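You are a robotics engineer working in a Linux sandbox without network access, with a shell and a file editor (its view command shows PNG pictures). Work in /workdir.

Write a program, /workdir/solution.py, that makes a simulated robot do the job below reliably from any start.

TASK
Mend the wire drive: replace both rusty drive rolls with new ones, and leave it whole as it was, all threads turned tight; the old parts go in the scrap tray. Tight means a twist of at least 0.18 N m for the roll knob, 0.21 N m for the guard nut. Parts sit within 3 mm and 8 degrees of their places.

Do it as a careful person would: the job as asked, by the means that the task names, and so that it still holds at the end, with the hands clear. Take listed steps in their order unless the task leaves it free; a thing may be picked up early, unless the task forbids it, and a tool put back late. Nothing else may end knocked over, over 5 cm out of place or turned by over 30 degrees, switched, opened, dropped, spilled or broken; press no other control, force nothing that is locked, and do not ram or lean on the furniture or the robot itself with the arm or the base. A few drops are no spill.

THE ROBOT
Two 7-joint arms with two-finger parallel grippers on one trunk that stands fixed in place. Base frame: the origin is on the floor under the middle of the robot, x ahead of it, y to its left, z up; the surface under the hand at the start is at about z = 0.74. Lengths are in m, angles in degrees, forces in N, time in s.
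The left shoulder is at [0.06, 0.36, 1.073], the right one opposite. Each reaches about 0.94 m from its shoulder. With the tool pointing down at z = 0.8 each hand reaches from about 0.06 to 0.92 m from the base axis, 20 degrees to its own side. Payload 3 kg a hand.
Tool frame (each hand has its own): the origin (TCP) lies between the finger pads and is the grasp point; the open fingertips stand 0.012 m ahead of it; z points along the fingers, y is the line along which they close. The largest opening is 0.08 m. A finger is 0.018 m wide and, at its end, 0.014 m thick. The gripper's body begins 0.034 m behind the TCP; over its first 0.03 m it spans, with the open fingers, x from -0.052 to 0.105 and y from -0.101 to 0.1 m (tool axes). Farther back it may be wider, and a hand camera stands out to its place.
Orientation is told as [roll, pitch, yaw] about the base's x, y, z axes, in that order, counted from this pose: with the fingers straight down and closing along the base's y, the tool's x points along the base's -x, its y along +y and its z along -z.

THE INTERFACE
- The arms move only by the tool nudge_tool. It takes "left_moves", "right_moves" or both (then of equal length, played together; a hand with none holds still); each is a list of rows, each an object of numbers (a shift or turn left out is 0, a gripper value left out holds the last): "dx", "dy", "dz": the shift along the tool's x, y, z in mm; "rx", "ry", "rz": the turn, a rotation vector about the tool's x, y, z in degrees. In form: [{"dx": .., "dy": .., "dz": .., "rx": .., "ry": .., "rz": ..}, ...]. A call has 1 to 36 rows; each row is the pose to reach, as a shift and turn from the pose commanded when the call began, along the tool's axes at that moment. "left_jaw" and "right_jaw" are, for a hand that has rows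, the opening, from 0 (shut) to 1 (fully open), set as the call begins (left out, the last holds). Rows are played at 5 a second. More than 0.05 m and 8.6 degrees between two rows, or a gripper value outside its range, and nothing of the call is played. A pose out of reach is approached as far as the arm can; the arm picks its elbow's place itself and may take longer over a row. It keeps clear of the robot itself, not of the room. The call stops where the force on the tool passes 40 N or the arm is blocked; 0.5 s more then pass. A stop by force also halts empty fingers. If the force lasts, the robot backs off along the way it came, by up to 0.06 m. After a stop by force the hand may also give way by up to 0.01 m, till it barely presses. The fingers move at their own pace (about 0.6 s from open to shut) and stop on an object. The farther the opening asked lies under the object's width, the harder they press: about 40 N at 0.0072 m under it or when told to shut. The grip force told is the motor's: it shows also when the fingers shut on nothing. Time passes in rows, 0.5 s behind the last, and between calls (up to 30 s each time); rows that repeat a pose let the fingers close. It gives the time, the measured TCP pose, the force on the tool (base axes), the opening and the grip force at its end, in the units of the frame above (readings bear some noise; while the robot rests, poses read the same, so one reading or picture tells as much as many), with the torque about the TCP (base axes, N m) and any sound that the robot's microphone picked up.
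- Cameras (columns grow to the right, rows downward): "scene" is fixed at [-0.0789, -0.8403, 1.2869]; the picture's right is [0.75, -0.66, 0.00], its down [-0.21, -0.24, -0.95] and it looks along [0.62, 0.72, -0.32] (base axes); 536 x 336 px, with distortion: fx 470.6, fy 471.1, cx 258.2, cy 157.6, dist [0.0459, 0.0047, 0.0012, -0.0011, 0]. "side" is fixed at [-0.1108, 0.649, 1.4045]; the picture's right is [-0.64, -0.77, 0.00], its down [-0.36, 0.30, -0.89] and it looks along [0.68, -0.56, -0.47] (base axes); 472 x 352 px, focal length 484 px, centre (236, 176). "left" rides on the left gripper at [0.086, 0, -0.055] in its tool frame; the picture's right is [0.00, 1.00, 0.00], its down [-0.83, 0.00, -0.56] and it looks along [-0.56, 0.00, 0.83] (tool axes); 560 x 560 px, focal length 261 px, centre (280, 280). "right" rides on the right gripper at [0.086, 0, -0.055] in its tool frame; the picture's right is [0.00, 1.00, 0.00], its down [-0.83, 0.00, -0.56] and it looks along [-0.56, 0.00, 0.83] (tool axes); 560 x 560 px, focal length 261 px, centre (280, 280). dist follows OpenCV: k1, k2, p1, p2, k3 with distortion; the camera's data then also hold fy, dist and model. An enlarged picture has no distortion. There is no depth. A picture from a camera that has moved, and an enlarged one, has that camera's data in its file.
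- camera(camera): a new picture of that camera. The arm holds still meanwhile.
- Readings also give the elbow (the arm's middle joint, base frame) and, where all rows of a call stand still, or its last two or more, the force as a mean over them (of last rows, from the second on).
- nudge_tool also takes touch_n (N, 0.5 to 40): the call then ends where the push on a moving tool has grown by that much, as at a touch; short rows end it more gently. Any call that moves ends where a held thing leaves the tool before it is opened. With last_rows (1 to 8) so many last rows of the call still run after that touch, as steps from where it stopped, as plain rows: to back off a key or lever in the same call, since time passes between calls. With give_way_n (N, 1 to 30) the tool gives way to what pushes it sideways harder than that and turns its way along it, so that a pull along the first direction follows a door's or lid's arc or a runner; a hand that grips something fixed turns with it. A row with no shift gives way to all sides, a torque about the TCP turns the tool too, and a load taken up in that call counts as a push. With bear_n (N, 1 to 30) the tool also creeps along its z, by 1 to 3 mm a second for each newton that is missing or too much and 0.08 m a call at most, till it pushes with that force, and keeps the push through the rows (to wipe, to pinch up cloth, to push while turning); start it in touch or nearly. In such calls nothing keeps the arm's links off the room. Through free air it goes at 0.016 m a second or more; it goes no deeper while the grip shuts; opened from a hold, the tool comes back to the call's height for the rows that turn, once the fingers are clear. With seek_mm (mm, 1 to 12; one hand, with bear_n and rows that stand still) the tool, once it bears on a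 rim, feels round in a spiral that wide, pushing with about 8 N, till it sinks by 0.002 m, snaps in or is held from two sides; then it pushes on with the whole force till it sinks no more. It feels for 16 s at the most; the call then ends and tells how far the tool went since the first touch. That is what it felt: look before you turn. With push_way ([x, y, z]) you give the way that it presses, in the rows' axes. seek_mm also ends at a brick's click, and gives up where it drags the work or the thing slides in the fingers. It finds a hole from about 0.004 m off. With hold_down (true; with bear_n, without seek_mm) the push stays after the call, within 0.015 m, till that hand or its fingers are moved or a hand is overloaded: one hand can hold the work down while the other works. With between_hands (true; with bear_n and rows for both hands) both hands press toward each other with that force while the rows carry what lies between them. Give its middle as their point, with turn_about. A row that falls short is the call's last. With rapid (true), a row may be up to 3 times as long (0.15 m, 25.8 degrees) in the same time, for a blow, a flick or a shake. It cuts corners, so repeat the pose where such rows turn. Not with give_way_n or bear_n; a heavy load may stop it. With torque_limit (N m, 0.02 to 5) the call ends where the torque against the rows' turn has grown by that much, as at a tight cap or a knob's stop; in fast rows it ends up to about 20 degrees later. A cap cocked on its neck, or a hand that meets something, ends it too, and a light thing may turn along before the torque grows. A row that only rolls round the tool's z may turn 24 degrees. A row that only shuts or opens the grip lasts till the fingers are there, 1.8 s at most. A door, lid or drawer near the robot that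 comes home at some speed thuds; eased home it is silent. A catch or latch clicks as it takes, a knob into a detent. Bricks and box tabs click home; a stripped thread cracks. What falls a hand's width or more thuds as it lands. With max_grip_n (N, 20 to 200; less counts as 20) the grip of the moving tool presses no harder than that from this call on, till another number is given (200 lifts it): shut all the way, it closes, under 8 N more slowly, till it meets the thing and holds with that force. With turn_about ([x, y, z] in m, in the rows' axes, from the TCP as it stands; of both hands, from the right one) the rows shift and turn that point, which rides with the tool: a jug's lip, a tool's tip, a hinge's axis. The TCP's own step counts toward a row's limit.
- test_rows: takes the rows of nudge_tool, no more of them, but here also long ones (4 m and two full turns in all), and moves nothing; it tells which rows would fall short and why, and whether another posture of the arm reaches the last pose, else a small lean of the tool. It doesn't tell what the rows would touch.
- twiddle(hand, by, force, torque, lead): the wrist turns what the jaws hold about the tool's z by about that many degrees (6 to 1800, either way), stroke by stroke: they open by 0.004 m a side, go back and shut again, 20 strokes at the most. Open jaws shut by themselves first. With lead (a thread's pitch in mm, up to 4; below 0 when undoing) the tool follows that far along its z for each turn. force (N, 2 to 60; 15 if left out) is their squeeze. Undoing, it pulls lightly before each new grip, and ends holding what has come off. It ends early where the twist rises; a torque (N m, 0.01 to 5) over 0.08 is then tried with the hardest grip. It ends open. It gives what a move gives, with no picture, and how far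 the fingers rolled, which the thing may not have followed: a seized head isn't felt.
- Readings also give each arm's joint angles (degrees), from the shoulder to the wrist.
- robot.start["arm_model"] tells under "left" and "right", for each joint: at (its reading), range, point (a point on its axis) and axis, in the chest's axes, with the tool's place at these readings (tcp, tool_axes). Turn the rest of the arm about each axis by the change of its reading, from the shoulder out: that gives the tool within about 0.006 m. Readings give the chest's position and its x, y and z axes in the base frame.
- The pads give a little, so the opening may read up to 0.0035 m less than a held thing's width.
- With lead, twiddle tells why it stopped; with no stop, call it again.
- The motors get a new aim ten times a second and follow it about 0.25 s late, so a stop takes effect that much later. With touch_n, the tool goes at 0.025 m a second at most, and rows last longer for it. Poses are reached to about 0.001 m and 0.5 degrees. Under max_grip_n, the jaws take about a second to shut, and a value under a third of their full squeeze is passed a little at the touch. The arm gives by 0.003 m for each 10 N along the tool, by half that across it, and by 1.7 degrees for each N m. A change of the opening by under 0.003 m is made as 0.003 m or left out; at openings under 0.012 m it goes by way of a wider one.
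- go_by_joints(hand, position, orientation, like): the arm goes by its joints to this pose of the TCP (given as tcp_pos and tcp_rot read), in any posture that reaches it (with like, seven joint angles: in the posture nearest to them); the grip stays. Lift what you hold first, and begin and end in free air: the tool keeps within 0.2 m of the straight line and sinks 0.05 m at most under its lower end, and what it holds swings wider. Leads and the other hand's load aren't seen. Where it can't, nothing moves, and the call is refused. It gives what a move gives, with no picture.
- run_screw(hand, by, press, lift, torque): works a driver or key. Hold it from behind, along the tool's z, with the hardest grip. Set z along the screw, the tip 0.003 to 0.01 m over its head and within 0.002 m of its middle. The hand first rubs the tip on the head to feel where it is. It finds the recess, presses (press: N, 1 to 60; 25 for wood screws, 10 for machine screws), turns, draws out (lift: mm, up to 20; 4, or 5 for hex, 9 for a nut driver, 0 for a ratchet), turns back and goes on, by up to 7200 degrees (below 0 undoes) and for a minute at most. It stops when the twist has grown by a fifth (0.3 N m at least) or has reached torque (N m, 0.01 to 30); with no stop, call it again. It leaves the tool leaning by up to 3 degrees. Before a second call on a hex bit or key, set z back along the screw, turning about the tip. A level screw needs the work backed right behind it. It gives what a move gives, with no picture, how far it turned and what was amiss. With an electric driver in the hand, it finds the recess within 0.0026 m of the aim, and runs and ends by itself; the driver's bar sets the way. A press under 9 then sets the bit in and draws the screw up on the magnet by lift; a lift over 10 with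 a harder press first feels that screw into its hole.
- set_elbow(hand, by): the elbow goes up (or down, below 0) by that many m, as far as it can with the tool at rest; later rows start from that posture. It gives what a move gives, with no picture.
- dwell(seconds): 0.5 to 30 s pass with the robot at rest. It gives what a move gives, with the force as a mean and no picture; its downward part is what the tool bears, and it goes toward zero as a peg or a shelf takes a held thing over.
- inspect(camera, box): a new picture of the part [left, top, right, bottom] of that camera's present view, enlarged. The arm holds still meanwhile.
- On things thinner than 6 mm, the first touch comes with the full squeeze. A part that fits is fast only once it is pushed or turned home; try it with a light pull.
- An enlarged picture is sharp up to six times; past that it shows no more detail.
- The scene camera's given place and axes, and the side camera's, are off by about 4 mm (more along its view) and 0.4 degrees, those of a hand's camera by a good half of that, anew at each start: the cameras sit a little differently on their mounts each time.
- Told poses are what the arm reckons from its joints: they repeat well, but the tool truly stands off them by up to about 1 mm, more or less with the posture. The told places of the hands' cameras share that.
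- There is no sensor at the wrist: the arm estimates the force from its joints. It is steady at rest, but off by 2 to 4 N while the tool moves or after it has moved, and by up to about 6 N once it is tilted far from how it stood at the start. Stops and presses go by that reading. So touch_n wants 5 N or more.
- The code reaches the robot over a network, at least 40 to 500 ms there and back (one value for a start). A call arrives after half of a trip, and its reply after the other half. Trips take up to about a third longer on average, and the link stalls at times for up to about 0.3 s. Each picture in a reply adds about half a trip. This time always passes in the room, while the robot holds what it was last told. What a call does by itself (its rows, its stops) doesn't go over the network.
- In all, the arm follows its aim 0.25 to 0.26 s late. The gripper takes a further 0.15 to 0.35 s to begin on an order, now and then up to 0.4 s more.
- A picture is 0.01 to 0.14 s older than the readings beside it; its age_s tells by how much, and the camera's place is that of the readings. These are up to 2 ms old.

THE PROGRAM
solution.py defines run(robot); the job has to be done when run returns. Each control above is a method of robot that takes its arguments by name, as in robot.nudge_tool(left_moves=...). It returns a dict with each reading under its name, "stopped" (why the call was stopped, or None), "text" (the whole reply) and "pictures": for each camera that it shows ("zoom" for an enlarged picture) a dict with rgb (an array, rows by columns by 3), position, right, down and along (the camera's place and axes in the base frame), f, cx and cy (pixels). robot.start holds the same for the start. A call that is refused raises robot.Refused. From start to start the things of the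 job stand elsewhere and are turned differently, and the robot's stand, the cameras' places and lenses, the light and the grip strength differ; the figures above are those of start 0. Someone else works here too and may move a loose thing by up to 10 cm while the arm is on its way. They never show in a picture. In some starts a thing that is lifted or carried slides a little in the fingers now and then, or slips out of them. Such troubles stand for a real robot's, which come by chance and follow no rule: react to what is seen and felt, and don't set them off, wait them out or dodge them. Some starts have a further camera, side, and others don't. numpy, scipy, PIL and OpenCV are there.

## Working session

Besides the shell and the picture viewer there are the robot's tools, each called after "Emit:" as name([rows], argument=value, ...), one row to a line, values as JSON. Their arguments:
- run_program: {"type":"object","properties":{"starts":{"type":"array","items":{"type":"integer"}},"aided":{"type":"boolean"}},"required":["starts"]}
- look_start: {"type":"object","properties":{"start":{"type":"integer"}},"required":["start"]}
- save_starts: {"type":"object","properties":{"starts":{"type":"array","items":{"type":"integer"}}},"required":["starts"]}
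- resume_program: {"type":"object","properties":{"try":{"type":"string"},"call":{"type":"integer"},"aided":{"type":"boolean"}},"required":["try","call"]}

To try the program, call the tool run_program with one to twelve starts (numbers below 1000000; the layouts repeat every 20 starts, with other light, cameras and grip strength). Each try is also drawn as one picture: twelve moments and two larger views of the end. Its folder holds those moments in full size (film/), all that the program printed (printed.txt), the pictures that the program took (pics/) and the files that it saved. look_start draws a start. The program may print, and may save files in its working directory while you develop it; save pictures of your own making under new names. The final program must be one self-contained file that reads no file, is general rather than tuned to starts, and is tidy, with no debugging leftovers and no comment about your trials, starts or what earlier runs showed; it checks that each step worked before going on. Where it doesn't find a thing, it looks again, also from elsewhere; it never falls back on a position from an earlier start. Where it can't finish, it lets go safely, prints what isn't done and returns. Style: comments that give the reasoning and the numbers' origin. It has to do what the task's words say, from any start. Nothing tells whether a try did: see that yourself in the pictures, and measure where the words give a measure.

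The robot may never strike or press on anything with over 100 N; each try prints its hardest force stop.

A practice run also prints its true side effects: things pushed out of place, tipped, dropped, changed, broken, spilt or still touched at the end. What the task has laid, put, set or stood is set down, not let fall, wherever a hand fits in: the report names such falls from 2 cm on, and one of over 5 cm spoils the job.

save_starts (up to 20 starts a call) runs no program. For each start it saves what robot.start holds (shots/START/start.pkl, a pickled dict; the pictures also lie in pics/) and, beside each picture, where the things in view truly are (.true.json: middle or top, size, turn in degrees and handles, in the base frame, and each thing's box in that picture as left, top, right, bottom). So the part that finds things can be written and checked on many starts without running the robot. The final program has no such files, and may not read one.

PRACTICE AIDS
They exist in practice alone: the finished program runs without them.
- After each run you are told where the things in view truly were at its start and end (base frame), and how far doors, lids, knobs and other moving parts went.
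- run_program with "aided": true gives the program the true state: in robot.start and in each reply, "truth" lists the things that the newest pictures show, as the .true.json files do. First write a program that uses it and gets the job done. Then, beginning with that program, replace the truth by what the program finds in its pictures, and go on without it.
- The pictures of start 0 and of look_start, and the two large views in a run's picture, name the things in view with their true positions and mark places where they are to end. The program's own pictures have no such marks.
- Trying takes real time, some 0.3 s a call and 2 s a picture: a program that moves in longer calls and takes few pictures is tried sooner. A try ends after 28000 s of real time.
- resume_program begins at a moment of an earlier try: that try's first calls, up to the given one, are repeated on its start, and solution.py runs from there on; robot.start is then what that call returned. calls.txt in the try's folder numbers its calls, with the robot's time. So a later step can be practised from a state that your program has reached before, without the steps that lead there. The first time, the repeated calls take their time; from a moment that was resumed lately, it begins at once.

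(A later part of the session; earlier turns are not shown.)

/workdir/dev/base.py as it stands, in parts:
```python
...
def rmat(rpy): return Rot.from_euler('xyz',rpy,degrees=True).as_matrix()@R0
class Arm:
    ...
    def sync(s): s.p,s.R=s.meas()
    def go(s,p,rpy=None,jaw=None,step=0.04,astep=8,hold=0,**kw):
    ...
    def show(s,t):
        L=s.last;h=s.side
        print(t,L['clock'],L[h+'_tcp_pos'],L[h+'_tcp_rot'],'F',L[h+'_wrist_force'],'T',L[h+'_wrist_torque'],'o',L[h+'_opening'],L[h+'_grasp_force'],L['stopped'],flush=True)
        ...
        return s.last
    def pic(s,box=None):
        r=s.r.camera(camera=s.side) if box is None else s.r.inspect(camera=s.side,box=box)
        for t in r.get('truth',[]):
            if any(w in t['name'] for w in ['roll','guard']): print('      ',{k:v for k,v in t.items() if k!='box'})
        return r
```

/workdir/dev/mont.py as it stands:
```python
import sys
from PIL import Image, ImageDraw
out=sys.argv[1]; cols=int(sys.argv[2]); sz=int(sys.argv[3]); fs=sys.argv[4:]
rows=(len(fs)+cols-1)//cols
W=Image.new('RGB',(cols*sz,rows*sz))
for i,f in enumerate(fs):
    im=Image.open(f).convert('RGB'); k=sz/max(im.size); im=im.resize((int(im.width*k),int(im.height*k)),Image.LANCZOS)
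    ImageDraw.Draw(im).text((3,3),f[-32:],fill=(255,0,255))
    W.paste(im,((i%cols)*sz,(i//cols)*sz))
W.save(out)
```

```bash
cd /workdir; R=$(ls -d runs/* | tail -1); cat $R/printed.txt | cut -c1-170| grep -v "new drive\|rusty"; python3 dev/mont.py v/m.png 4 500 $(ls $R/pics/*.png | grep -v 000_ | tail -13)
```

```text
go 203.6 [0.7157, -0.0053, 0.9006] [-0.1, -0.1, 81.4] F [-1.2, -1.1, -0.8] T [0.05, -0.18, -0.27] o 0.0326 38.8 None
       {'name': 'roll guard', 'centre': [0.716, -0.005, 0.812], 'size': [0.156, 0.055, 0.044], 'yaw': -90.0, 'tilt': 0, 'foot_top_z': [0.79, 0.834]}
       {'name': 'guard nut', 'centre': [0.716, -0.005, 0.892], 'size': [0.033, 0.033, 0.02], 'yaw': -10.0, 'tilt': 0, 'foot_top_z': [0.882, 0.902]}
       {'name': 'roll guard', 'centre': [0.716, -0.005, 0.812], 'size': [0.156, 0.055, 0.044], 'yaw': -90.0, 'tilt': 0, 'foot_top_z': [0.79, 0.834]}
       {'name': 'guard nut', 'centre': [0.716, -0.005, 0.892], 'size': [0.033, 0.033, 0.02], 'yaw': -10.0, 'tilt': 0, 'foot_top_z': [0.882, 0.902]}
go 206.6 [0.5791, 0.169, 0.8992] [0.1, -0.1, 0.2] F [0.6, -0.8, 0.5] T [0.03, 0.17, -0.02] o 0.0323 38.1 None
go 208.0 [0.5794, 0.1692, 0.7702] [0.1, -0.2, 0.4] F [-1.7, 0.2, 0.0] T [-0.02, -0.16, -0.15] o 0.0323 38.3 None
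go 210.2 [0.5792, 0.1694, 0.76] [0.1, -0.1, 0.4] F [-1.4, -1.4, 0.4] T [0.03, -0.1, 0.01] o 0.0323 38.0 stopped in row 8 (left hand): the force on the tool changed by as 
go 212.2 [0.5792, 0.1694, 0.76] [0.1, -0.1, 0.4] F [-1.5, -1.5, 0.5] T [0.04, -0.1, 0.01] o 0.0563 0.0 None
go 213.6 [0.5797, 0.1702, 0.9] [0.1, -0.1, 0.4] F [-0.9, -0.6, -0.4] T [0.18, -0.18, -0.12] o 0.0563 0.0 None
go 216.8 [0.7153, -0.0056, 0.8997] [0.3, -0.1, 89.9] F [-1.2, -1.1, -0.1] T [-0.11, -0.15, -0.07] o 0.08 0.2 None
       {'name': 'roll guard', 'centre': [0.716, -0.005, 0.812], 'size': [0.156, 0.055, 0.044], 'yaw': -90.0, 'tilt': 0, 'foot_top_z': [0.79, 0.834]}
       {'name': 'guard nut', 'centre': [0.58, 0.169, 0.75], 'size': [0.033, 0.033, 0.02], 'yaw': -91.0, 'tilt': 0, 'foot_top_z': [0.74, 0.76]}
       {'name': 'roll guard', 'centre': [0.716, -0.005, 0.812], 'size': [0.156, 0.055, 0.044], 'yaw': -90.0, 'tilt': 0, 'foot_top_z': [0.79, 0.834]}
       {'name': 'guard nut', 'centre': [0.58, 0.169, 0.75], 'size': [0.033, 0.033, 0.02], 'yaw': -91.0, 'tilt': 0, 'foot_top_z': [0.74, 0.76]}
go 219.3 [0.7157, -0.0048, 0.8265] [0.3, 0.0, 89.8] F [-1.1, -1.5, 1.2] T [0.12, -0.11, -0.07] o 0.08 0.1 None
go 222.3 [0.7157, -0.0047, 0.8262] [0.3, 0.0, 89.8] F [-0.8, -1.8, 1.7] T [0.26, -0.05, -0.09] o 0.055 24.0 None
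       {'name': 'roll guard', 'centre': [0.716, -0.005, 0.812], 'size': [0.156, 0.055, 0.044], 'yaw': -90.0, 'tilt': 0, 'foot_top_z': [0.79, 0.834]}
       {'name': 'guard nut', 'centre': [0.58, 0.169, 0.75], 'size': [0.033, 0.033, 0.02], 'yaw': -91.0, 'tilt': 0, 'foot_top_z': [0.74, 0.76]}
go 226.0 [0.7157, -0.0057, 0.9002] [0.3, 0.0, 89.8] F [-1.1, -1.0, -0.3] T [-0.03, -0.06, -0.37] o 0.055 23.9 None
       {'name': 'roll guard', 'centre': [0.716, -0.006, 0.886], 'size': [0.156, 0.055, 0.044], 'yaw': -90.0, 'tilt': 0, 'foot_top_z': [0.864, 0.908]}
       {'name': 'guard nut', 'centre': [0.58, 0.169, 0.75], 'size': [0.033, 0.033, 0.02], 'yaw': -91.0, 'tilt': 0, 'foot_top_z': [0.74, 0.76]}
go 227.6 [0.5798, -0.0188, 0.8995] [0.1, 0.1, 89.9] F [-0.5, -0.6, -0.5] T [0.06, -0.2, -0.05] o 0.055 23.8 None
go 228.9 [0.579, -0.0201, 0.7904] [0.0, 0.2, 89.8] F [-0.9, -0.2, -0.9] T [0.01, -0.15, -0.03] o 0.055 23.5 None
go 231.6 [0.5794, -0.0202, 0.7764] [0.1, 0.1, 89.8] F [-1.7, -0.6, 0.5] T [0.11, -0.38, 0.04] o 0.055 23.8 stopped in row 10 (left hand): the force on the tool changed by
go 233.6 [0.5794, -0.0202, 0.7764] [0.1, 0.1, 89.8] F [-1.6, -0.7, 0.5] T [0.06, -0.41, 0.02] o 0.08 0.0 None
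go 235.0 [0.5793, -0.019, 0.9198] [0.1, 0.1, 89.9] F [0.4, -0.3, -0.6] T [-0.09, -0.08, -0.19] o 0.08 0.0 None
       {'name': 'roll guard', 'centre': [0.579, -0.021, 0.762], 'size': [0.156, 0.055, 0.044], 'yaw': -90.0, 'tilt': 0, 'foot_top_z': [0.74, 0.784]}
       {'name': 'roll knob', 'centre': [0.716, 0.034, 0.818], 'size': [0.027, 0.027, 0.016], 'yaw': -90.0, 'tilt': 0, 'foot_top_z': [0.81, 0.826]}
       {'name': 'roll knob', 'centre': [0.716, -0.044, 0.818], 'size': [0.027, 0.027, 0.016], 'yaw': -90.0, 'tilt': 0, 'foot_top_z': [0.81, 0.826]}
       {'name': 'guard nut', 'centre': [0.58, 0.169, 0.75], 'size': [0.033, 0.033, 0.02], 'yaw': -91.0, 'tilt': 0, 'foot_top_z': [0.74, 0.76]}
go 238.1 [0.7152, -0.0051, 0.9008] [0.2, 0.1, -0.3] F [-0.2, -2.2, 1.0] T [0.13, 0.15, -0.17] o 0.08 0.1 None
       {'name': 'roll guard', 'centre': [0.579, -0.021, 0.762], 'size': [0.156, 0.055, 0.044], 'yaw': -90.0, 'tilt': 0, 'foot_top_z': [0.74, 0.784]}
       {'name': 'roll knob', 'centre': [0.716, 0.034, 0.818], 'size': [0.027, 0.027, 0.016], 'yaw': -90.0, 'tilt': 0, 'foot_top_z': [0.81, 0.826]}
       {'name': 'roll knob', 'centre': [0.716, -0.044, 0.818], 'size': [0.027, 0.027, 0.016], 'yaw': -90.0, 'tilt': 0, 'foot_top_z': [0.81, 0.826]}
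       {'name': 'guard nut', 'centre': [0.58, 0.169, 0.75], 'size': [0.033, 0.033, 0.02], 'yaw': -91.0, 'tilt': 0, 'foot_top_z': [0.74, 0.76]}
       {'name': 'roll guard', 'centre': [0.579, -0.021, 0.762], 'size': [0.156, 0.055, 0.044], 'yaw': -90.0, 'tilt': 0, 'foot_top_z': [0.74, 0.784]}
       {'name': 'roll knob', 'centre': [0.716, 0.034, 0.818], 'size': [0.027, 0.027, 0.016], 'yaw': -90.0, 'tilt': 0, 'foot_top_z': [0.81, 0.826]}
       {'name': 'roll knob', 'centre': [0.716, -0.044, 0.818], 'size': [0.027, 0.027, 0.016], 'yaw': -90.0, 'tilt': 0, 'foot_top_z': [0.81, 0.826]}
       {'name': 'guard nut', 'centre': [0.58, 0.169, 0.75], 'size': [0.033, 0.033, 0.02], 'yaw': -91.0, 'tilt': 0, 'foot_top_z': [0.74, 0.76]}
go 241.4 [0.716, -0.0042, 0.8999] [0.0, 0.1, 90.3] F [-0.9, -1.4, 0.7] T [-0.01, -0.16, -0.17] o 0.08 0.1 None
       {'name': 'roll guard', 'centre': [0.579, -0.021, 0.762], 'size': [0.156, 0.055, 0.044], 'yaw': -90.0, 'tilt': 0, 'foot_top_z': [0.74, 0.784]}
       {'name': 'roll knob', 'centre': [0.716, 0.034, 0.818], 'size': [0.027, 0.027, 0.016], 'yaw': -90.0, 'tilt': 0, 'foot_top_z': [0.81, 0.826]}
       {'name': 'roll knob', 'centre': [0.716, -0.044, 0.818], 'size': [0.027, 0.027, 0.016], 'yaw': -90.0, 'tilt': 0, 'foot_top_z': [0.81, 0.826]}
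       {'name': 'guard nut', 'centre': [0.58, 0.169, 0.75], 'size': [0.033, 0.033, 0.02], 'yaw': -91.0, 'tilt': 0, 'foot_top_z': [0.74, 0.76]}
       {'name': 'roll guard', 'centre': [0.579, -0.021, 0.762], 'size': [0.156, 0.055, 0.044], 'yaw': -90.0, 'tilt': 0, 'foot_top_z': [0.74, 0.784]}
       {'name': 'roll knob', 'centre': [0.716, 0.034, 0.818], 'size': [0.027, 0.027, 0.016], 'yaw': -90.0, 'tilt': 0, 'foot_top_z': [0.81, 0.826]}
       {'name': 'roll knob', 'centre': [0.716, -0.044, 0.818], 'size': [0.027, 0.027, 0.016], 'yaw': -90.0, 'tilt': 0, 'foot_top_z': [0.81, 0.826]}
       {'name': 'guard nut', 'centre': [0.58, 0.169, 0.75], 'size': [0.033, 0.033, 0.02], 'yaw': -91.0, 'tilt': 0, 'foot_top_z': [0.74, 0.76]}
go 243.7 [0.7285, -0.0044, 0.9162] [6.2, 16.4, 42.4] F [-1.5, -0.4, -1.4] T [0.08, -0.1, -0.03] o 0.08 0.1 None
       {'name': 'roll guard', 'centre': [0.579, -0.021, 0.762], 'size': [0.156, 0.055, 0.044], 'yaw': -90.0, 'tilt': 0, 'foot_top_z': [0.74, 0.784]}
       {'name': 'roll knob', 'centre': [0.716, 0.034, 0.818], 'size': [0.027, 0.027, 0.016], 'yaw': -90.0, 'tilt': 0, 'foot_top_z': [0.81, 0.826]}
       {'name': 'roll knob', 'centre': [0.716, -0.044, 0.818], 'size': [0.027, 0.027, 0.016], 'yaw': -90.0, 'tilt': 0, 'foot_top_z': [0.81, 0.826]}
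       {'name': 'guard nut', 'centre': [0.58, 0.169, 0.75], 'size': [0.033, 0.033, 0.02], 'yaw': -91.0, 'tilt': 0, 'foot_top_z': [0.74, 0.76]}
       {'name': 'roll guard', 'centre': [0.579, -0.021, 0.762], 'size': [0.156, 0.055, 0.044], 'yaw': -90.0, 'tilt': 0, 'foot_top_z': [0.74, 0.784]}
       {'name': 'roll knob', 'centre': [0.716, 0.034, 0.818], 'size': [0.027, 0.027, 0.016], 'yaw': -90.0, 'tilt': 0, 'foot_top_z': [0.81, 0.826]}
       {'name': 'roll knob', 'centre': [0.716, -0.044, 0.818], 'size': [0.027, 0.027, 0.016], 'yaw': -90.0, 'tilt': 0, 'foot_top_z': [0.81, 0.826]}
       {'name': 'guard nut', 'centre': [0.58, 0.169, 0.75], 'size': [0.033, 0.033, 0.02], 'yaw': -91.0, 'tilt': 0, 'foot_top_z': [0.74, 0.76]}
```

View /workdir/v/m.png

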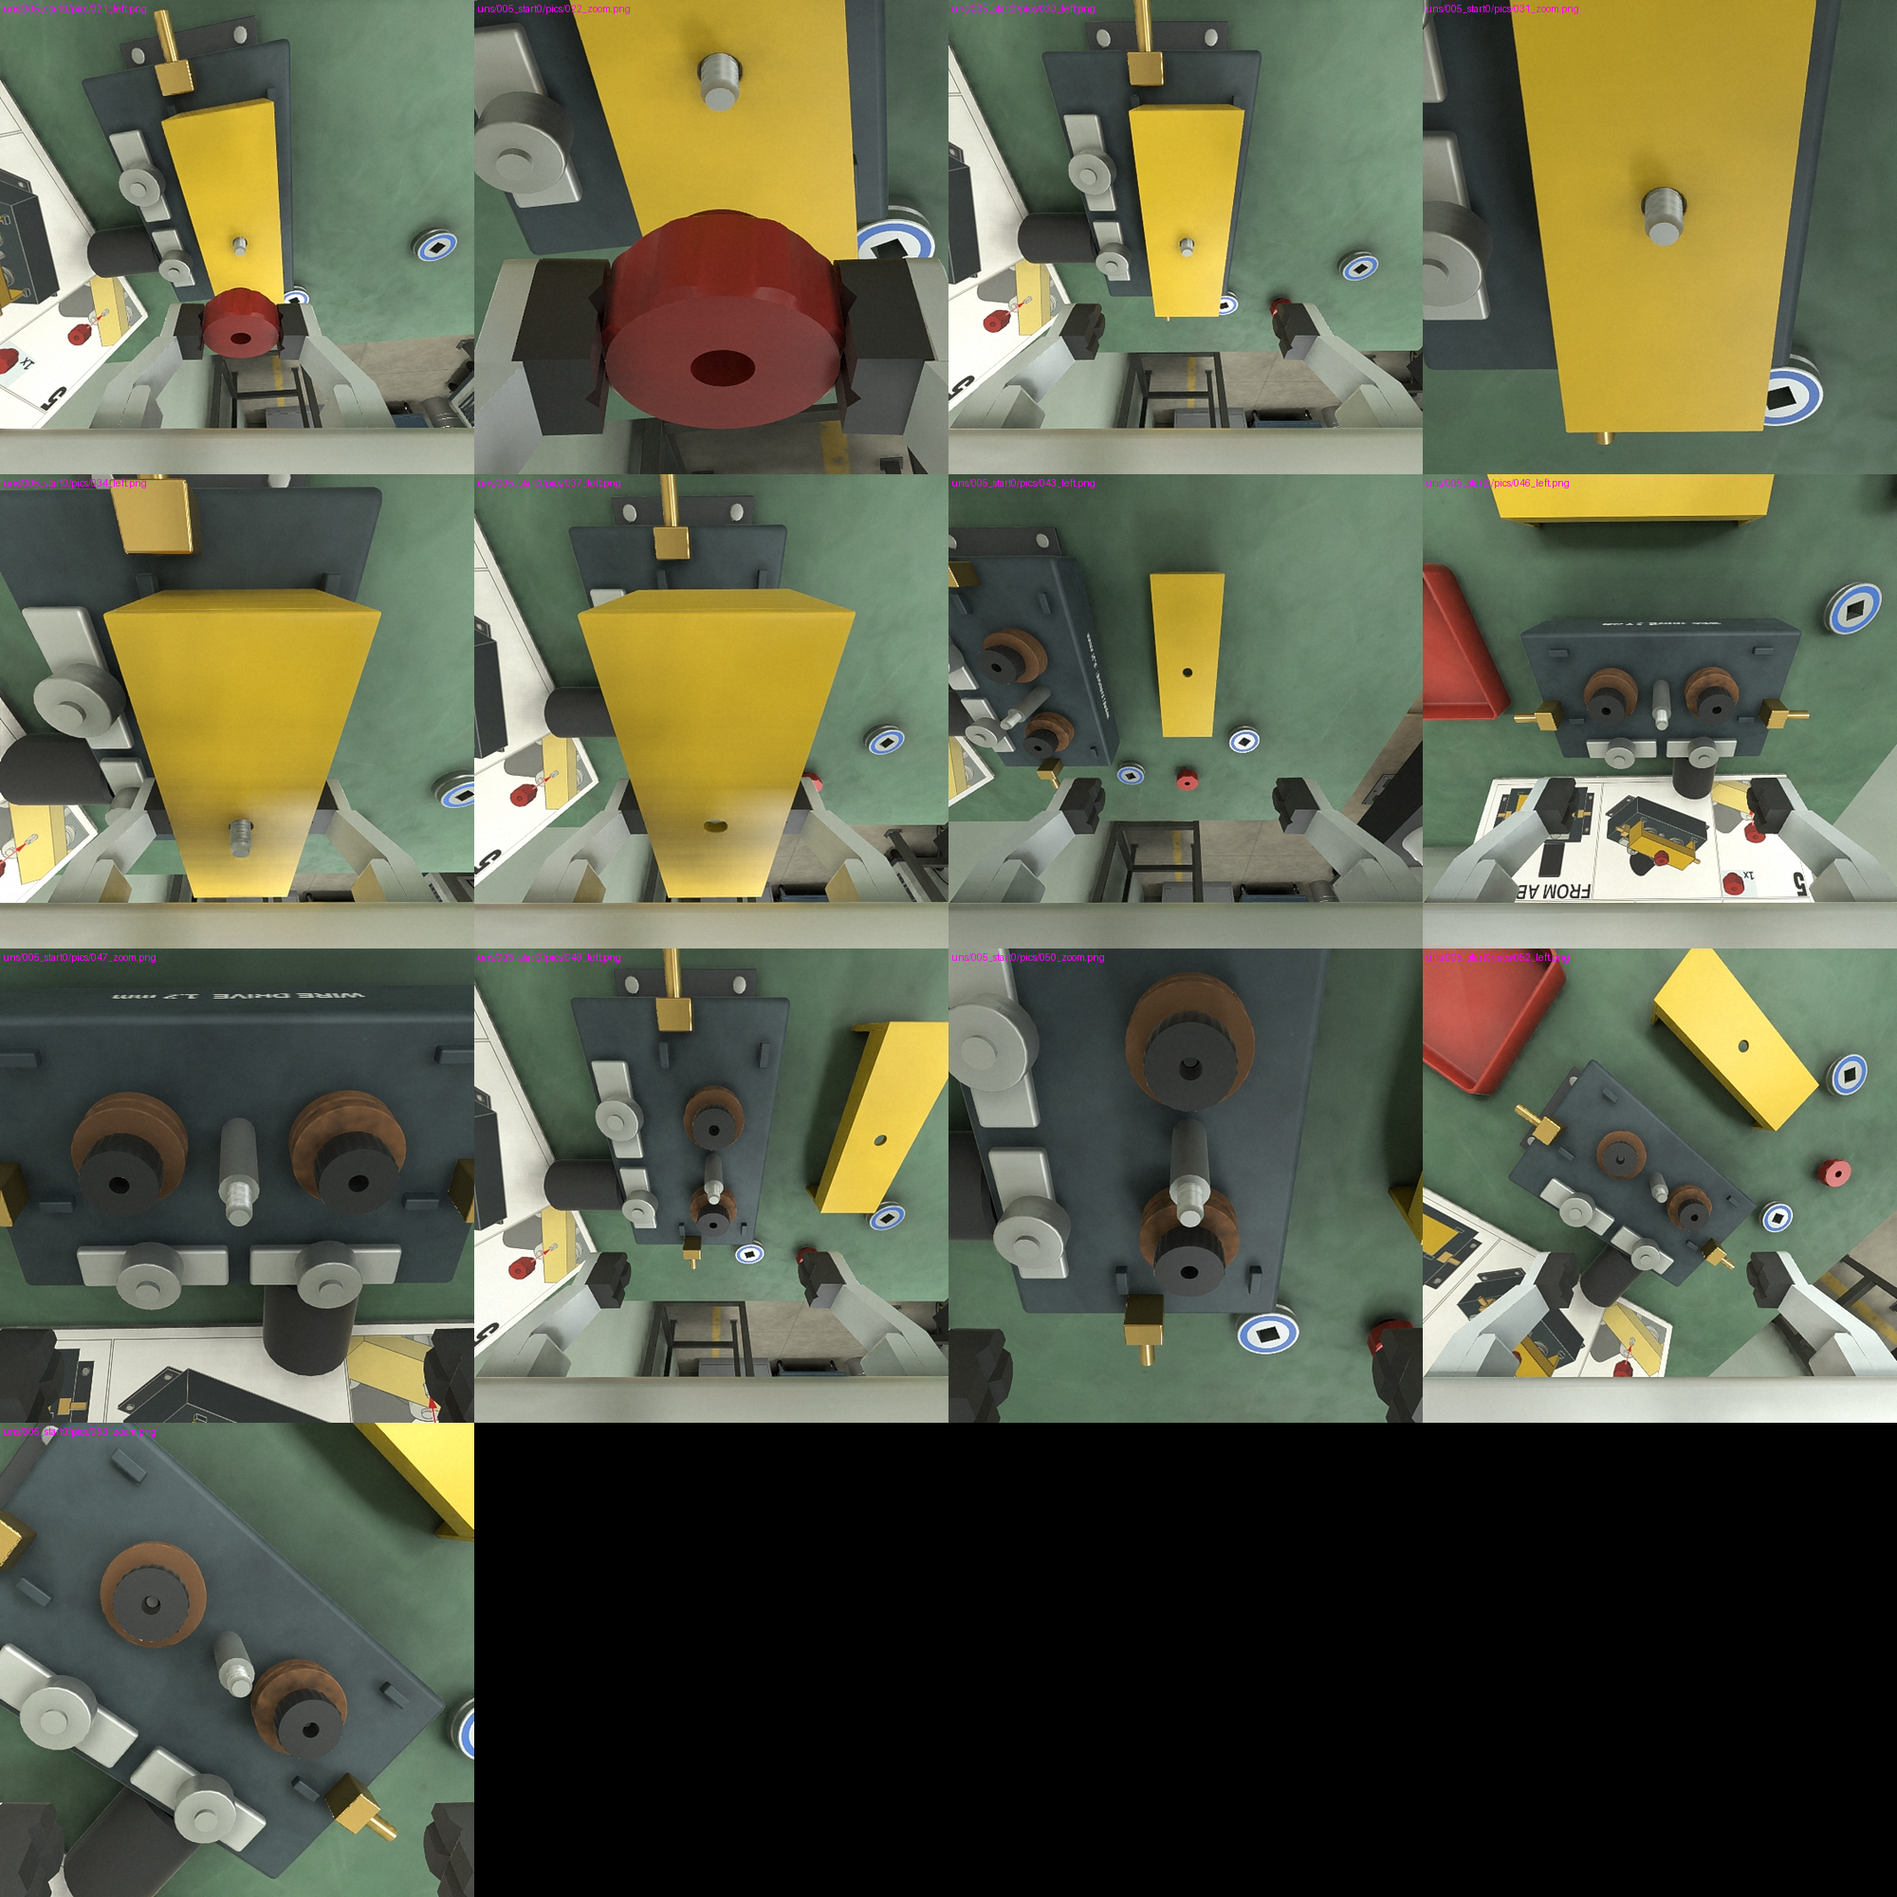

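```bash
cd /workdir; python3 - <<'E'
s=open('dev/base.py').read()
s=s.replace("""        for t in r.get('truth',[]):
            if any(w in t['name'] for w in ['roll','guard']): print('      ',{k:v for k,v in t.items() if k!='box'})
""","""        if names:
          for t in r.get('truth',[]):
            if any(w in t['name'] for w in names): print('      ',t['name'],t.get('centre'),t['yaw'],t.get('tilt'))
""").replace("def pic(s,box=None)","def pic(s,box=None,names=())")
open('dev/base.py','w').write(s)
E
cat dev/base.py > solution.py; cat >> solution.py <<'E'
def run(robot):
    L=Arm(robot,'left'); Rr=Arm(robot,'right')
    t=time.time()
    L.go([0.62,0.1,1.0],[0,0,90],jaw=0.4)
    L.go([0.55,0.0,1.0],[0,0,-90],astep=8)
    Rr.go([0.55,-0.25,0.98],[0,-56,90])
    Rr.pic(); Rr.pic([200,200,360,360])
    L.go([0.55,0.0,1.0],[0,0,0],astep=8)
    Rr.pic([200,200,360,360])
    print(time.time()-t)
    for i in range(5):
        t=time.time(); robot.dwell(seconds=10); print('dwell',time.time()-t)
E
```

```text
(no output)
```

Emit:
run_program(starts=[0])

```text
start 0: the program ran to its end; ended at 68 s after 12 calls; force stops 0; side effects: none; picture: runs/006_start0/film.png
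truly, at the start (base frame, m): new drive roll middle [0.665, 0.159, 0.747], turned -159.0 degrees; new drive roll middle [0.504, 0.092, 0.747], turned 149.0 degrees; roll guard middle [0.716, -0.005, 0.812], turned -90.0 degrees; guard nut middle [0.716, -0.005, 0.844], turned -90.0 degrees; rusty drive roll middle [0.716, 0.034, 0.803], turned -90.0 degrees; rusty drive roll middle [0.716, -0.044, 0.803], turned -90.0 degrees; scrap tray top [0.696, -0.23, 0.744], turned -90.0 degrees; star knob middle [0.646, -0.363, 0.753], turned -90.0 degrees; stop pin middle [0.638, -0.436, 0.775], turned -90.0 degrees; stop pin middle [0.7, -0.436, 0.775], turned -90.0 degrees; scrap tray middle [0.696, -0.23, 0.755], turned -90.0 degrees; star knob middle [0.736, -0.363, 0.753], turned -90.0 degrees; stop pin middle [0.638, -0.494, 0.775], turned -90.0 degrees; stop pin middle [0.762, -0.436, 0.775], turned -90.0 degrees; stop pin middle [0.7, -0.494, 0.775], turned -90.0 degrees; stop pin middle [0.762, -0.494, 0.775], turned -90.0 degrees
truly, at the end (base frame, m): new drive roll middle [0.665, 0.159, 0.747], turned -159.0 degrees; new drive roll middle [0.504, 0.092, 0.747], turned 149.0 degrees; roll guard middle [0.716, -0.005, 0.812], turned -90.0 degrees; guard nut middle [0.716, -0.005, 0.844], turned -90.0 degrees; rusty drive roll middle [0.716, 0.034, 0.803], turned -90.0 degrees; rusty drive roll middle [0.716, -0.044, 0.803], turned -90.0 degrees; scrap tray top [0.696, -0.23, 0.744], turned -90.0 degrees; star knob middle [0.646, -0.363, 0.753], turned -90.0 degrees; scrap tray middle [0.696, -0.23, 0.755], turned -90.0 degrees; stop pin middle [0.638, -0.436, 0.775], turned -90.0 degrees; star knob middle [0.736, -0.363, 0.753], turned -90.0 degrees;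 stop pin middle [0.7, -0.436, 0.775], turned -90.0 degrees; stop pin middle [0.638, -0.494, 0.775], turned -90.0 degrees; stop pin middle [0.762, -0.436, 0.775], turned -90.0 degrees; stop pin middle [0.7, -0.494, 0.775], turned -90.0 degrees; stop pin middle [0.762, -0.494, 0.775], turned -90.0 degrees
go 3.0 [0.6203, 0.0998, 0.9998] [0.1, 0.1, 90.0] F [-2.4, -2.1, 1.3] T [0.21, -0.21, -0.07] o 0.0323 0.1 None
go 8.2 [0.55, 0.0004, 0.9999] [0.0, 0.2, -90.1] F [-1.5, 0.4, 0.2] T [-0.02, -0.18, -0.1] o 0.0323 0.0 None
go 11.4 [0.5499, -0.2507, 0.9804] [-0.1, -56.0, 90.2] F [0.3, 0.2, 2.5] T [-0.07, 0.2, -0.13] o 0.08 0.0 None
go 14.7 [0.5499, 0.0001, 1.0003] [0.0, 0.1, 0.1] F [-2.0, -1.5, 1.0] T [0.09, -0.14, -0.13] o 0.0323 0.1 None
10.128799438476562
dwell 3.5968101024627686
dwell 3.89054799079895
dwell 3.7940006256103516
dwell 3.722033977508545
dwell 3.555755853652954
```

```bash
cd /workdir; R=$(ls -d runs/* | tail -1); python3 dev/mont.py v/m.png 3 560 $(ls $R/pics/*.png | grep -v 000_ | tail -13); cat $R/pics/*zoom.json
```

```text
{"position": [0.5496, -0.3444, 0.9398], "right": [-1.0, 0.0009, 0.0013], "down": [0.0013, -0.0047, 1.0], "along": [0.0009, 1.0, 0.0047], "f": 913.5, "cx": 280.0, "cy": 280.0, "age_s": 0.084}{"position": [0.5494, -0.3444, 0.94], "right": [-1.0, 0.0017, 0.002], "down": [0.002, -0.0039, 1.0], "along": [0.0017, 1.0, 0.0039], "f": 913.5, "cx": 280.0, "cy": 280.0, "age_s": 0.094}
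```

View /workdir/v/m.png

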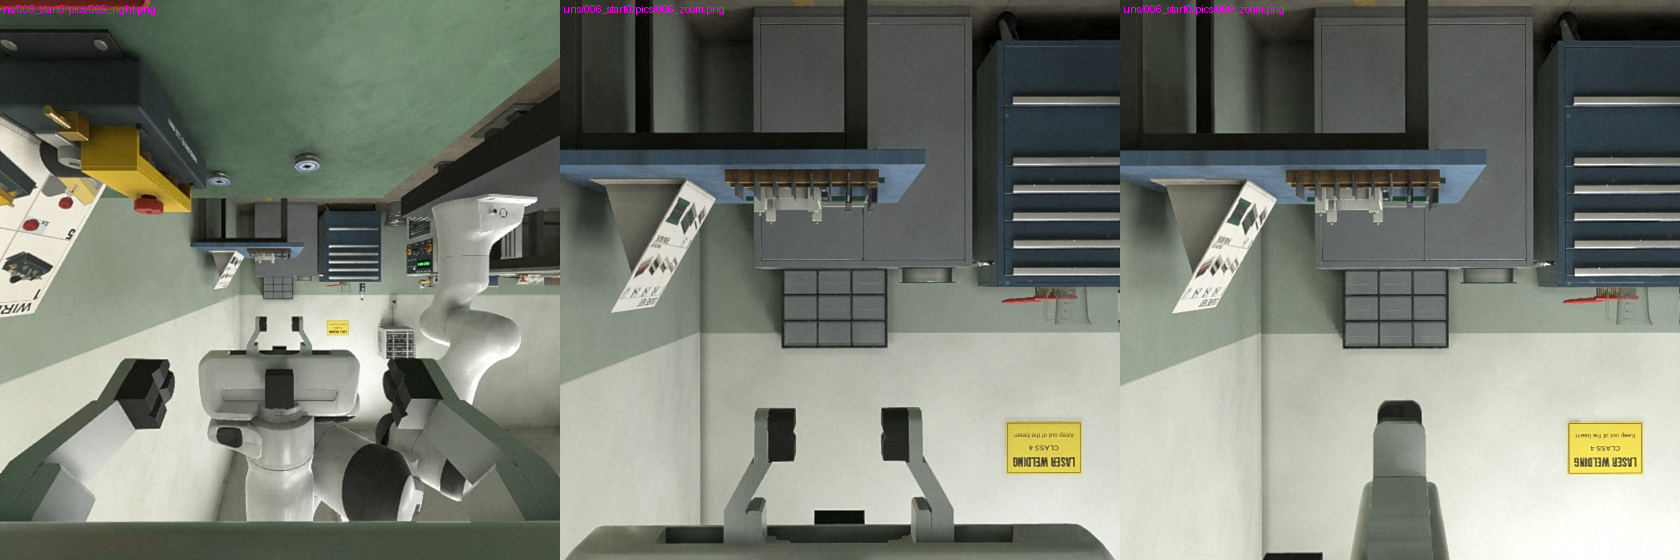

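```bash
cd /workdir; cat >> dev/base.py <<'E'
    def path(s,poses,jaw=None,**kw):
        rows=[]
        for p,yaw in poses:
            R=rmat([0,0,yaw]); d=s.R.T@(np.array(p)-s.p); rv=Rot.from_matrix(s.R.T@R).as_rotvec(degrees=True)
            rows.append(dict(zip(['dx','dy','dz','rx','ry','rz'],map(float,np.r_[d*1000,rv]))))
        a={s.side+'_moves':rows}
        if jaw is not None: a[s.side+'_jaw']=jaw
        s.last=s.r.nudge_tool(**a,**kw)
        s.p,s.R=np.array(p,float),R
        if s.last['stopped']: s.sync()
        s.show('path'); s.extra()
        return s.last
    def extra(s):
        e=[l for l in s.last['text'].split('\n') if not any(l.startswith(w) for w in ['left','right','chest','clock'])]
        if e: print('   ',e)
    def tr(s,names):
        print('      ',[(t['name'],t.get('centre'),t['yaw'],t.get('tilt')) for t in s.last.get('truth',[]) if any(w in t['name'] for w in names)])
E
cat dev/base.py > solution.py; cat >> solution.py <<'E'
import sys
def run(robot):
    sys.stdout=open('log.txt','w')
    L=Arm(robot,'left')
    L.go([0.716,0.034,0.90],[0,0,0],jaw=0.45)
    L.go([0.716,0.034,0.90],[0,0,-150])
    p=np.array([0.716,0.034,0.826])
    L.go(p,step=0.01)
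    L.pic()
    for k in range(30):
        t=time.time()
        poses=[(p,-150)]*2+[(p+[0,0,0.0025*i/6],-150+20*i) for i in range(1,7)]
        r=L.path(poses,jaw=0.2,max_grip_n=200)
        L.tr(['roll knob'])
        if r['left_tcp_pos'][2]-p[2]>0.0018: break
        p=p+[0,0,0.00033]
        L.path([(p,-30)]*2+[(p,-30-24*i) for i in range(1,6)],jaw=0.43)
        print('real',time.time()-t)
    L.pic(names=['knob'])
    L.go(L.p+[0,0,0.05],step=0.01)
    L.pic(names=['knob']); L.pic([190,210,370,390])
    sys.stdout.flush()
E
```

```text
(no output)
```

Emit:
resume_program(try="005_start0", call=43, aided=true)

```text
start 0: the program ran to its end; ended at 342 s after 45 calls; force stops 0; side effects: wd knob0 is still touched; picture: runs/007_start0/film.png
truly, at the start (base frame, m): new drive roll middle [0.665, 0.159, 0.747], turned -159.0 degrees; new drive roll middle [0.504, 0.092, 0.747], turned 149.0 degrees; roll guard middle [0.716, -0.005, 0.812], turned -90.0 degrees; guard nut middle [0.716, -0.005, 0.844], turned -90.0 degrees; rusty drive roll middle [0.716, 0.034, 0.803], turned -90.0 degrees; rusty drive roll middle [0.716, -0.044, 0.803], turned -90.0 degrees; scrap tray top [0.696, -0.23, 0.744], turned -90.0 degrees; star knob middle [0.646, -0.363, 0.753], turned -90.0 degrees; stop pin middle [0.638, -0.436, 0.775], turned -90.0 degrees; stop pin middle [0.7, -0.436, 0.775], turned -90.0 degrees; scrap tray middle [0.696, -0.23, 0.755], turned -90.0 degrees; star knob middle [0.736, -0.363, 0.753], turned -90.0 degrees; stop pin middle [0.638, -0.494, 0.775], turned -90.0 degrees; stop pin middle [0.762, -0.436, 0.775], turned -90.0 degrees; stop pin middle [0.7, -0.494, 0.775], turned -90.0 degrees; stop pin middle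 [0.762, -0.494, 0.775], turned -90.0 degrees
truly, at the end (base frame, m): new drive roll middle [0.665, 0.159, 0.747], turned -159.0 degrees; new drive roll middle [0.504, 0.092, 0.747], turned 149.0 degrees; roll guard middle [0.568, -0.021, 0.762], turned -90.0 degrees; roll knob middle [0.718, 0.035, 0.876], turned 38.0 degrees; roll knob middle [0.716, -0.044, 0.818], turned -90.0 degrees; guard nut middle [0.58, 0.169, 0.75], turned -91.0 degrees; rusty drive roll middle [0.716, 0.034, 0.803], turned -90.0 degrees; rusty drive roll middle [0.716, -0.044, 0.803], turned -90.0 degrees; scrap tray top [0.696, -0.23, 0.744], turned -90.0 degrees; wire drive leaflet middle [0.981, -0.037, 0.873], turned -89.0 degrees; scrap tray middle [0.696, -0.23, 0.755], turned -90.0 degrees; stop pin middle [0.638, -0.436, 0.775], turned -90.0 degrees; stop pin middle [0.638, -0.494, 0.775], turned -90.0 degrees; star knob middle [0.736, -0.363, 0.753], turned -90.0 degrees; star knob middle [0.646, -0.363, 0.753], turned -90.0 degrees; stop pin middle [0.7, -0.436, 0.775], turned -90.0 degrees
```

```bash
cd /workdir; R=$(ls -d runs/* | tail -1); ls $R; cut -c1-190 $R/log.txt | head -70; python3 dev/mont.py v/m.png 4 450 $(ls $R/pics/*.png | grep -v 000_ | tail -4)
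```

```text
calls.txt
film
film.png
log.txt
pics
printed.txt
solution.py
go 246.0 [0.7162, 0.0353, 0.9002] [-0.1, -0.1, -0.1] F [-0.3, -2.1, -1.2] T [0.12, -0.16, -0.07] o 0.0378 0.1 None
go 250.4 [0.7169, 0.0348, 0.9] [-0.2, 0.1, -150.1] F [-1.0, -0.1, -0.6] T [-0.09, -0.2, -0.04] o 0.0349 0.0 None
go 252.6 [0.7162, 0.0341, 0.8257] [-0.2, 0.1, -149.9] F [-0.8, -1.5, 0.9] T [-0.06, -0.07, -0.06] o 0.0349 0.0 None
path 255.5 [0.7151, 0.0344, 0.8261] [0.0, 0.0, -29.8] F [-4.0, -1.2, 0.9] T [0.21, -0.13, 0.02] o 0.0256 39.3 None
       [('roll knob', [0.716, 0.034, 0.818], 30.0, 0), ('roll knob', [0.716, -0.044, 0.818], -90.0, 0)]
path 257.5 [0.716, 0.0349, 0.8259] [-0.2, 0.2, -150.4] F [-0.9, -0.9, 0.3] T [-0.01, -0.13, -0.01] o 0.0346 0.0 None
real 3.598473072052002
path 260.3 [0.7151, 0.0342, 0.8268] [0.0, -0.1, -29.8] F [-5.6, -0.7, -1.8] T [0.14, -0.37, -0.04] o 0.0256 39.8 None
       [('roll knob', [0.716, 0.034, 0.819], 150.0, 0), ('roll knob', [0.716, -0.044, 0.818], -90.0, 0)]
path 262.3 [0.7162, 0.035, 0.8264] [-0.1, 0.2, -150.4] F [-1.2, -2.7, -0.2] T [0.14, -0.18, -0.22] o 0.0346 0.0 None
real 3.0359439849853516
path 265.0 [0.7146, 0.0348, 0.8269] [-0.1, -0.2, -29.7] F [-5.4, -0.5, -0.9] T [0.24, -0.12, 0.09] o 0.0256 39.8 None
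       [('roll knob', [0.716, 0.034, 0.819], -89.0, 0), ('roll knob', [0.716, -0.044, 0.818], -90.0, 0)]
path 267.1 [0.7164, 0.035, 0.826] [0.3, 0.0, -150.3] F [-1.2, -1.9, -0.4] T [0.14, -0.09, -0.14] o 0.0346 0.0 None
real 2.8846614360809326
path 269.6 [0.7147, 0.0346, 0.8273] [0.0, 0.1, -29.7] F [-4.1, -0.7, -3.3] T [0.12, -0.09, -0.15] o 0.0256 39.2 None
       [('roll knob', [0.716, 0.034, 0.819], 31.0, 0), ('roll knob', [0.716, -0.044, 0.818], -90.0, 0)]
path 271.6 [0.7167, 0.0348, 0.8273] [-0.1, -0.1, -150.7] F [0.4, -2.2, 0.4] T [0.09, 0.03, -0.14] o 0.0346 0.0 None
real 3.1543283462524414
path 274.2 [0.7148, 0.0345, 0.8278] [0.0, 0.0, -29.7] F [-4.7, 0.0, -2.2] T [0.13, -0.09, -0.12] o 0.0256 39.6 None
       [('roll knob', [0.716, 0.034, 0.82], 151.0, 0), ('roll knob', [0.716, -0.044, 0.818], -90.0, 0)]
path 276.2 [0.7166, 0.0348, 0.8266] [0.0, -0.2, -150.6] F [-0.9, -0.6, 0.2] T [-0.04, -0.28, 0.05] o 0.0346 0.0 None
real 2.6734774112701416
path 278.8 [0.7149, 0.0346, 0.828] [0.2, 0.1, -29.8] F [-4.2, -0.1, -2.2] T [0.11, -0.13, -0.04] o 0.0256 40.0 None
       [('roll knob', [0.716, 0.034, 0.82], -89.0, 0), ('roll knob', [0.716, -0.044, 0.818], -90.0, 0)]
path 280.8 [0.7168, 0.0348, 0.8273] [-0.1, -0.1, -150.7] F [0.6, -0.6, 0.9] T [0.0, -0.02, -0.02] o 0.0346 0.1 None
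real 2.692363977432251
path 283.8 [0.7153, 0.0342, 0.828] [-0.1, 0.1, -29.9] F [-5.4, -1.4, -0.5] T [0.09, -0.09, -0.01] o 0.0256 39.7 None
       [('roll knob', [0.716, 0.034, 0.82], 32.0, 0), ('roll knob', [0.716, -0.044, 0.818], -90.0, 0)]
path 285.8 [0.7162, 0.0343, 0.8277] [-0.2, -0.2, -150.6] F [-1.2, 0.5, -0.1] T [0.0, -0.2, -0.11] o 0.0346 0.1 None
real 2.880620241165161
path 288.4 [0.7148, 0.0346, 0.8282] [0.0, 0.1, -29.7] F [-4.8, -0.7, 0.1] T [0.16, -0.11, -0.1] o 0.0256 40.1 None
       [('roll knob', [0.716, 0.034, 0.821], 152.0, 0), ('roll knob', [0.716, -0.044, 0.818], -90.0, 0)]
path 290.4 [0.7167, 0.0345, 0.8281] [-0.1, -0.1, -150.4] F [-0.4, -1.1, 1.6] T [0.12, -0.15, -0.05] o 0.0346 0.0 None
real 2.856560707092285
path 293.0 [0.7148, 0.0346, 0.8292] [0.0, 0.0, -29.6] F [-4.0, -2.5, -3.8] T [0.27, -0.19, -0.05] o 0.0256 40.0 None
       [('roll knob', [0.716, 0.034, 0.821], -87.0, 0), ('roll knob', [0.716, -0.044, 0.818], -90.0, 0)]
path 295.0 [0.7165, 0.0348, 0.8279] [-0.2, 0.1, -150.6] F [-1.2, -0.3, -0.2] T [-0.1, -0.27, 0.0] o 0.0346 0.0 None
real 2.612565517425537
path 297.6 [0.7148, 0.0345, 0.8292] [-0.1, 0.2, -29.7] F [-4.6, -1.2, -1.1] T [0.15, -0.11, -0.01] o 0.0256 39.7 None
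       [('roll knob', [0.716, 0.034, 0.821], 34.0, 0), ('roll knob', [0.716, -0.044, 0.818], -90.0, 0)]
path 299.6 [0.7167, 0.0341, 0.8289] [0.0, -0.2, -150.7] F [-0.2, -2.3, -1.5] T [0.4, -0.04, -0.12] o 0.0346 0.0 None
real 2.5180270671844482
path 302.3 [0.7148, 0.0344, 0.8291] [0.1, 0.0, -29.6] F [-3.4, -0.5, -2.4] T [0.21, -0.02, 0.0] o 0.0256 40.2 None
       [('roll knob', [0.716, 0.034, 0.822], 154.0, 0), ('roll knob', [0.716, -0.044, 0.818], -90.0, 0)]
path 304.3 [0.7164, 0.0343, 0.8287] [-0.1, 0.1, -150.6] F [-0.6, -1.6, -0.6] T [0.09, -0.15, 0.19] o 0.0346 0.2 None
real 3.1125857830047607
path 306.9 [0.7146, 0.0347, 0.829] [0.0, 0.2, -29.7] F [-4.0, -1.1, -2.2] T [-0.01, 0.02, 0.02] o 0.0259 39.8 None
       [('roll knob', [0.716, 0.034, 0.822], -86.0, 0), ('roll knob', [0.716, -0.044, 0.818], -90.0, 0)]
path 308.9 [0.7165, 0.0347, 0.8296] [-0.2, 0.2, -150.4] F [-0.9, -1.0, 0.1] T [0.03, -0.08, -0.02] o 0.0349 0.1 None
real 2.4764328002929688
path 311.6 [0.7146, 0.0347, 0.8303] [-0.1, 0.2, -29.5] F [-7.3, 0.2, -2.9] T [0.17, -0.23, -0.1] o 0.0256 39.4 None
       [('roll knob', [0.716, 0.034, 0.822], 35.0, 0), ('roll knob', [0.716, -0.044, 0.818], -90.0, 0)]
path 313.7 [0.7161, 0.0349, 0.8294] [-0.1, 0.1, -150.4] F [-1.0, -1.4, -0.5] T [0.18, -0.36, -0.11] o 0.0346 0.0 None
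real 2.508810043334961
path 316.4 [0.715, 0.0345, 0.8299] [-0.1, 0.1, -29.7] F [-3.0, -1.1, -1.0] T [0.08, 0.07, 0.03] o 0.0256 40.0 None
       [('roll knob', [0.716, 0.034, 0.823], 156.0, 0), ('roll knob', [0.716, -0.044, 0.818], -90.0, 0)]
path 318.4 [0.7165, 0.0343, 0.8295] [-0.1, -0.2, -150.4] F [-0.1, -1.6, 0.0] T [0.09, -0.08, 0.0] o 0.0346 0.1 None
real 2.9304096698760986
path 320.8 [0.7149, 0.0345, 0.8301] [-0.1, 0.0, -29.7] F [-5.7, -0.8, -0.5] T [0.2, -0.24, -0.07] o 0.0256 40.6 None
       [('roll knob', [0.716, 0.034, 0.823], -84.0, 0), ('roll knob', [0.716, -0.044, 0.818], -90.0, 0)]
path 322.8 [0.7163, 0.0338, 0.8302] [-0.1, 0.0, -150.6] F [-0.2, -0.6, 1.2] T [-0.06, -0.02, 0.08] o 0.0346 0.0 None
real 2.424187421798706
path 325.4 [0.7145, 0.0346, 0.8305] [0.0, 0.2, -29.9] F [-5.1, -1.4, -0.4] T [0.33, -0.1, 0.0] o 0.0256 39.9 None
       [('roll knob', [0.716, 0.034, 0.823], 37.0, 0), ('roll knob', [0.716, -0.044, 0.818], -90.0, 0)]
path 327.6 [0.7168, 0.0346, 0.8314] [0.1, 0.1, -150.2] F [-1.0, -0.7, 0.7] T [0.17, -0.08, -0.03] o 0.0346 0.1 None
real 2.5321834087371826
path 330.2 [0.715, 0.0343, 0.8314] [-0.1, 0.2, -29.8] F [-5.2, 0.5, 0.0] T [0.06, -0.26, -0.03] o 0.0256 38.7 None
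       [('roll knob', [0.716, 0.034, 0.824], 157.0, 0), ('roll knob', [0.716, -0.044, 0.818], -90.0, 0)]
path 332.2 [0.7164, 0.0337, 0.8309] [0.0, -0.2, -150.6] F [-1.6, -1.1, 0.8] T [-0.03, -0.12, -0.07] o 0.0346 0.1 None
```

View /workdir/v/m.png

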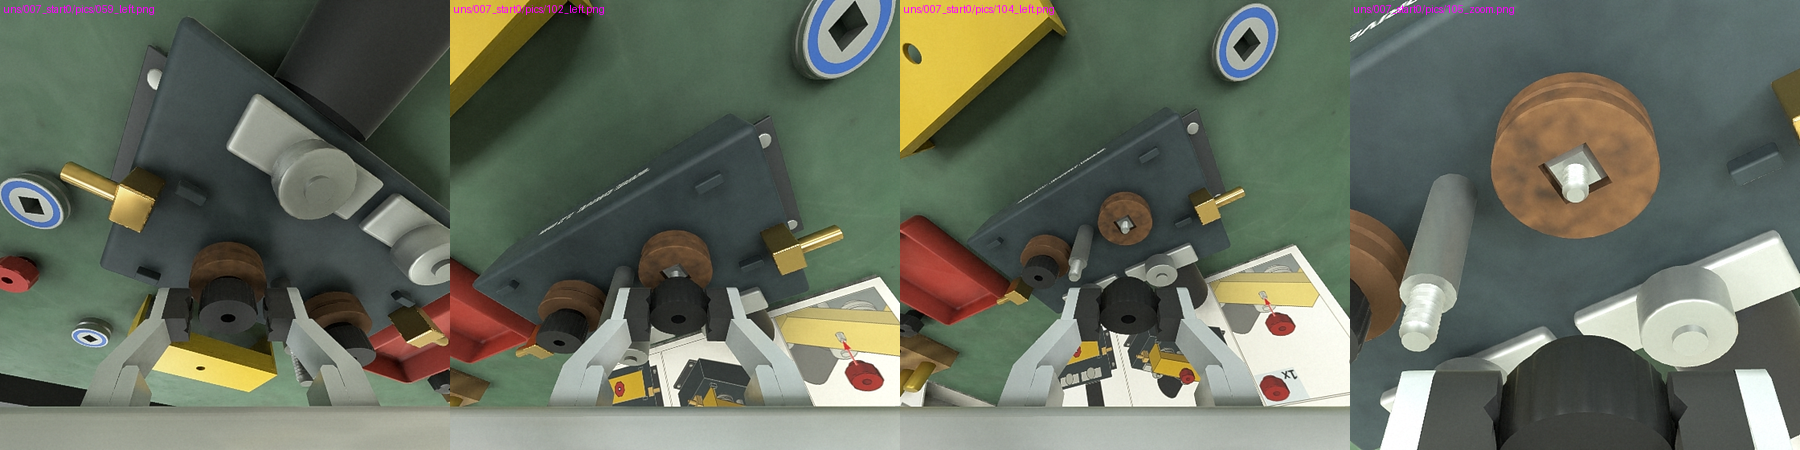

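```bash
cd /workdir; tail -8 runs/007_start0/log.txt | cut -c1-190; cat > dev/ortho.py <<'E'
import sys,json,numpy as np,cv2
def load(f):
    c=json.load(open(f[:-4]+'.json')); c={k:(np.array(v) if isinstance(v,list) else v) for k,v in c.items()}
    c['rgb']=cv2.imread(f)[:,:,::-1].copy(); return c
def proj(c,P):
    d=np.asarray(P,float)-c['position']; z=d@c['along']
    return np.stack([c['cx']+c['f']*(d@c['right'])/z,c['cy']+c['f']*(d@c['down'])/z],-1)
def ortho(c,x0,y0,z,hx,hy,res):
    xs=np.arange(hx,-hx-1e-9,-res); ys=np.arange(hy,-hy-1e-9,-res)
    X,Y=np.meshgrid(x0+xs,y0+ys,indexing='ij')
    uv=proj(c,np.stack([X,Y,np.full_like(X,z)],-1)).astype(np.float32)-0.5
    im=cv2.remap(c['rgb'],uv[...,0],uv[...,1],cv2.INTER_LINEAR)
    return im,xs,ys
def grid(im,xs,ys):
    im=im.copy()
    for i,x in enumerate(xs):
        if abs(x*100-round(x*100))<1e-4: im[i,::4]=(255,0,255); cv2.putText(im,'%d'%round(x*1000),(0,i),0,0.35,(255,255,0))
    for i,x in enumerate(ys):
        if abs(x*100-round(x*100))<1e-4: im[::4,i]=(255,0,255); cv2.putText(im,'%d'%round(x*1000),(i,10),0,0.3,(255,255,0))
    return im
E
python3 - <<'E'
import sys; sys.path.insert(0,'dev')
from ortho import *
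R='runs/005_start0/pics/'
rows=[]
for z in (0.79,0.812):
    rows.append(np.hstack([grid(*ortho(load(R+f),0.726,-0.005,z,0.07,0.12,0.00025)) for f in ('046_left.png','052_left.png')]))
cv2.imwrite('v/m.png',np.vstack(rows)[:,:,::-1])
E
```

```text
       roll knob [0.716, -0.044, 0.818] -90.0 0
       star knob [0.736, -0.363, 0.753] -90.0 0
       star knob [0.646, -0.363, 0.753] -90.0 0
go 341.3 [0.7165, 0.0349, 0.8835] [0.1, 0.1, -30.1] F [-0.6, -1.8, -0.2] T [-0.02, -0.13, -0.13] o 0.0253 35.3 None
       roll knob [0.718, 0.035, 0.876] 38.0 0
       roll knob [0.716, -0.044, 0.818] -90.0 0
       star knob [0.736, -0.363, 0.753] -90.0 0
       star knob [0.646, -0.363, 0.753] -90.0 0
```

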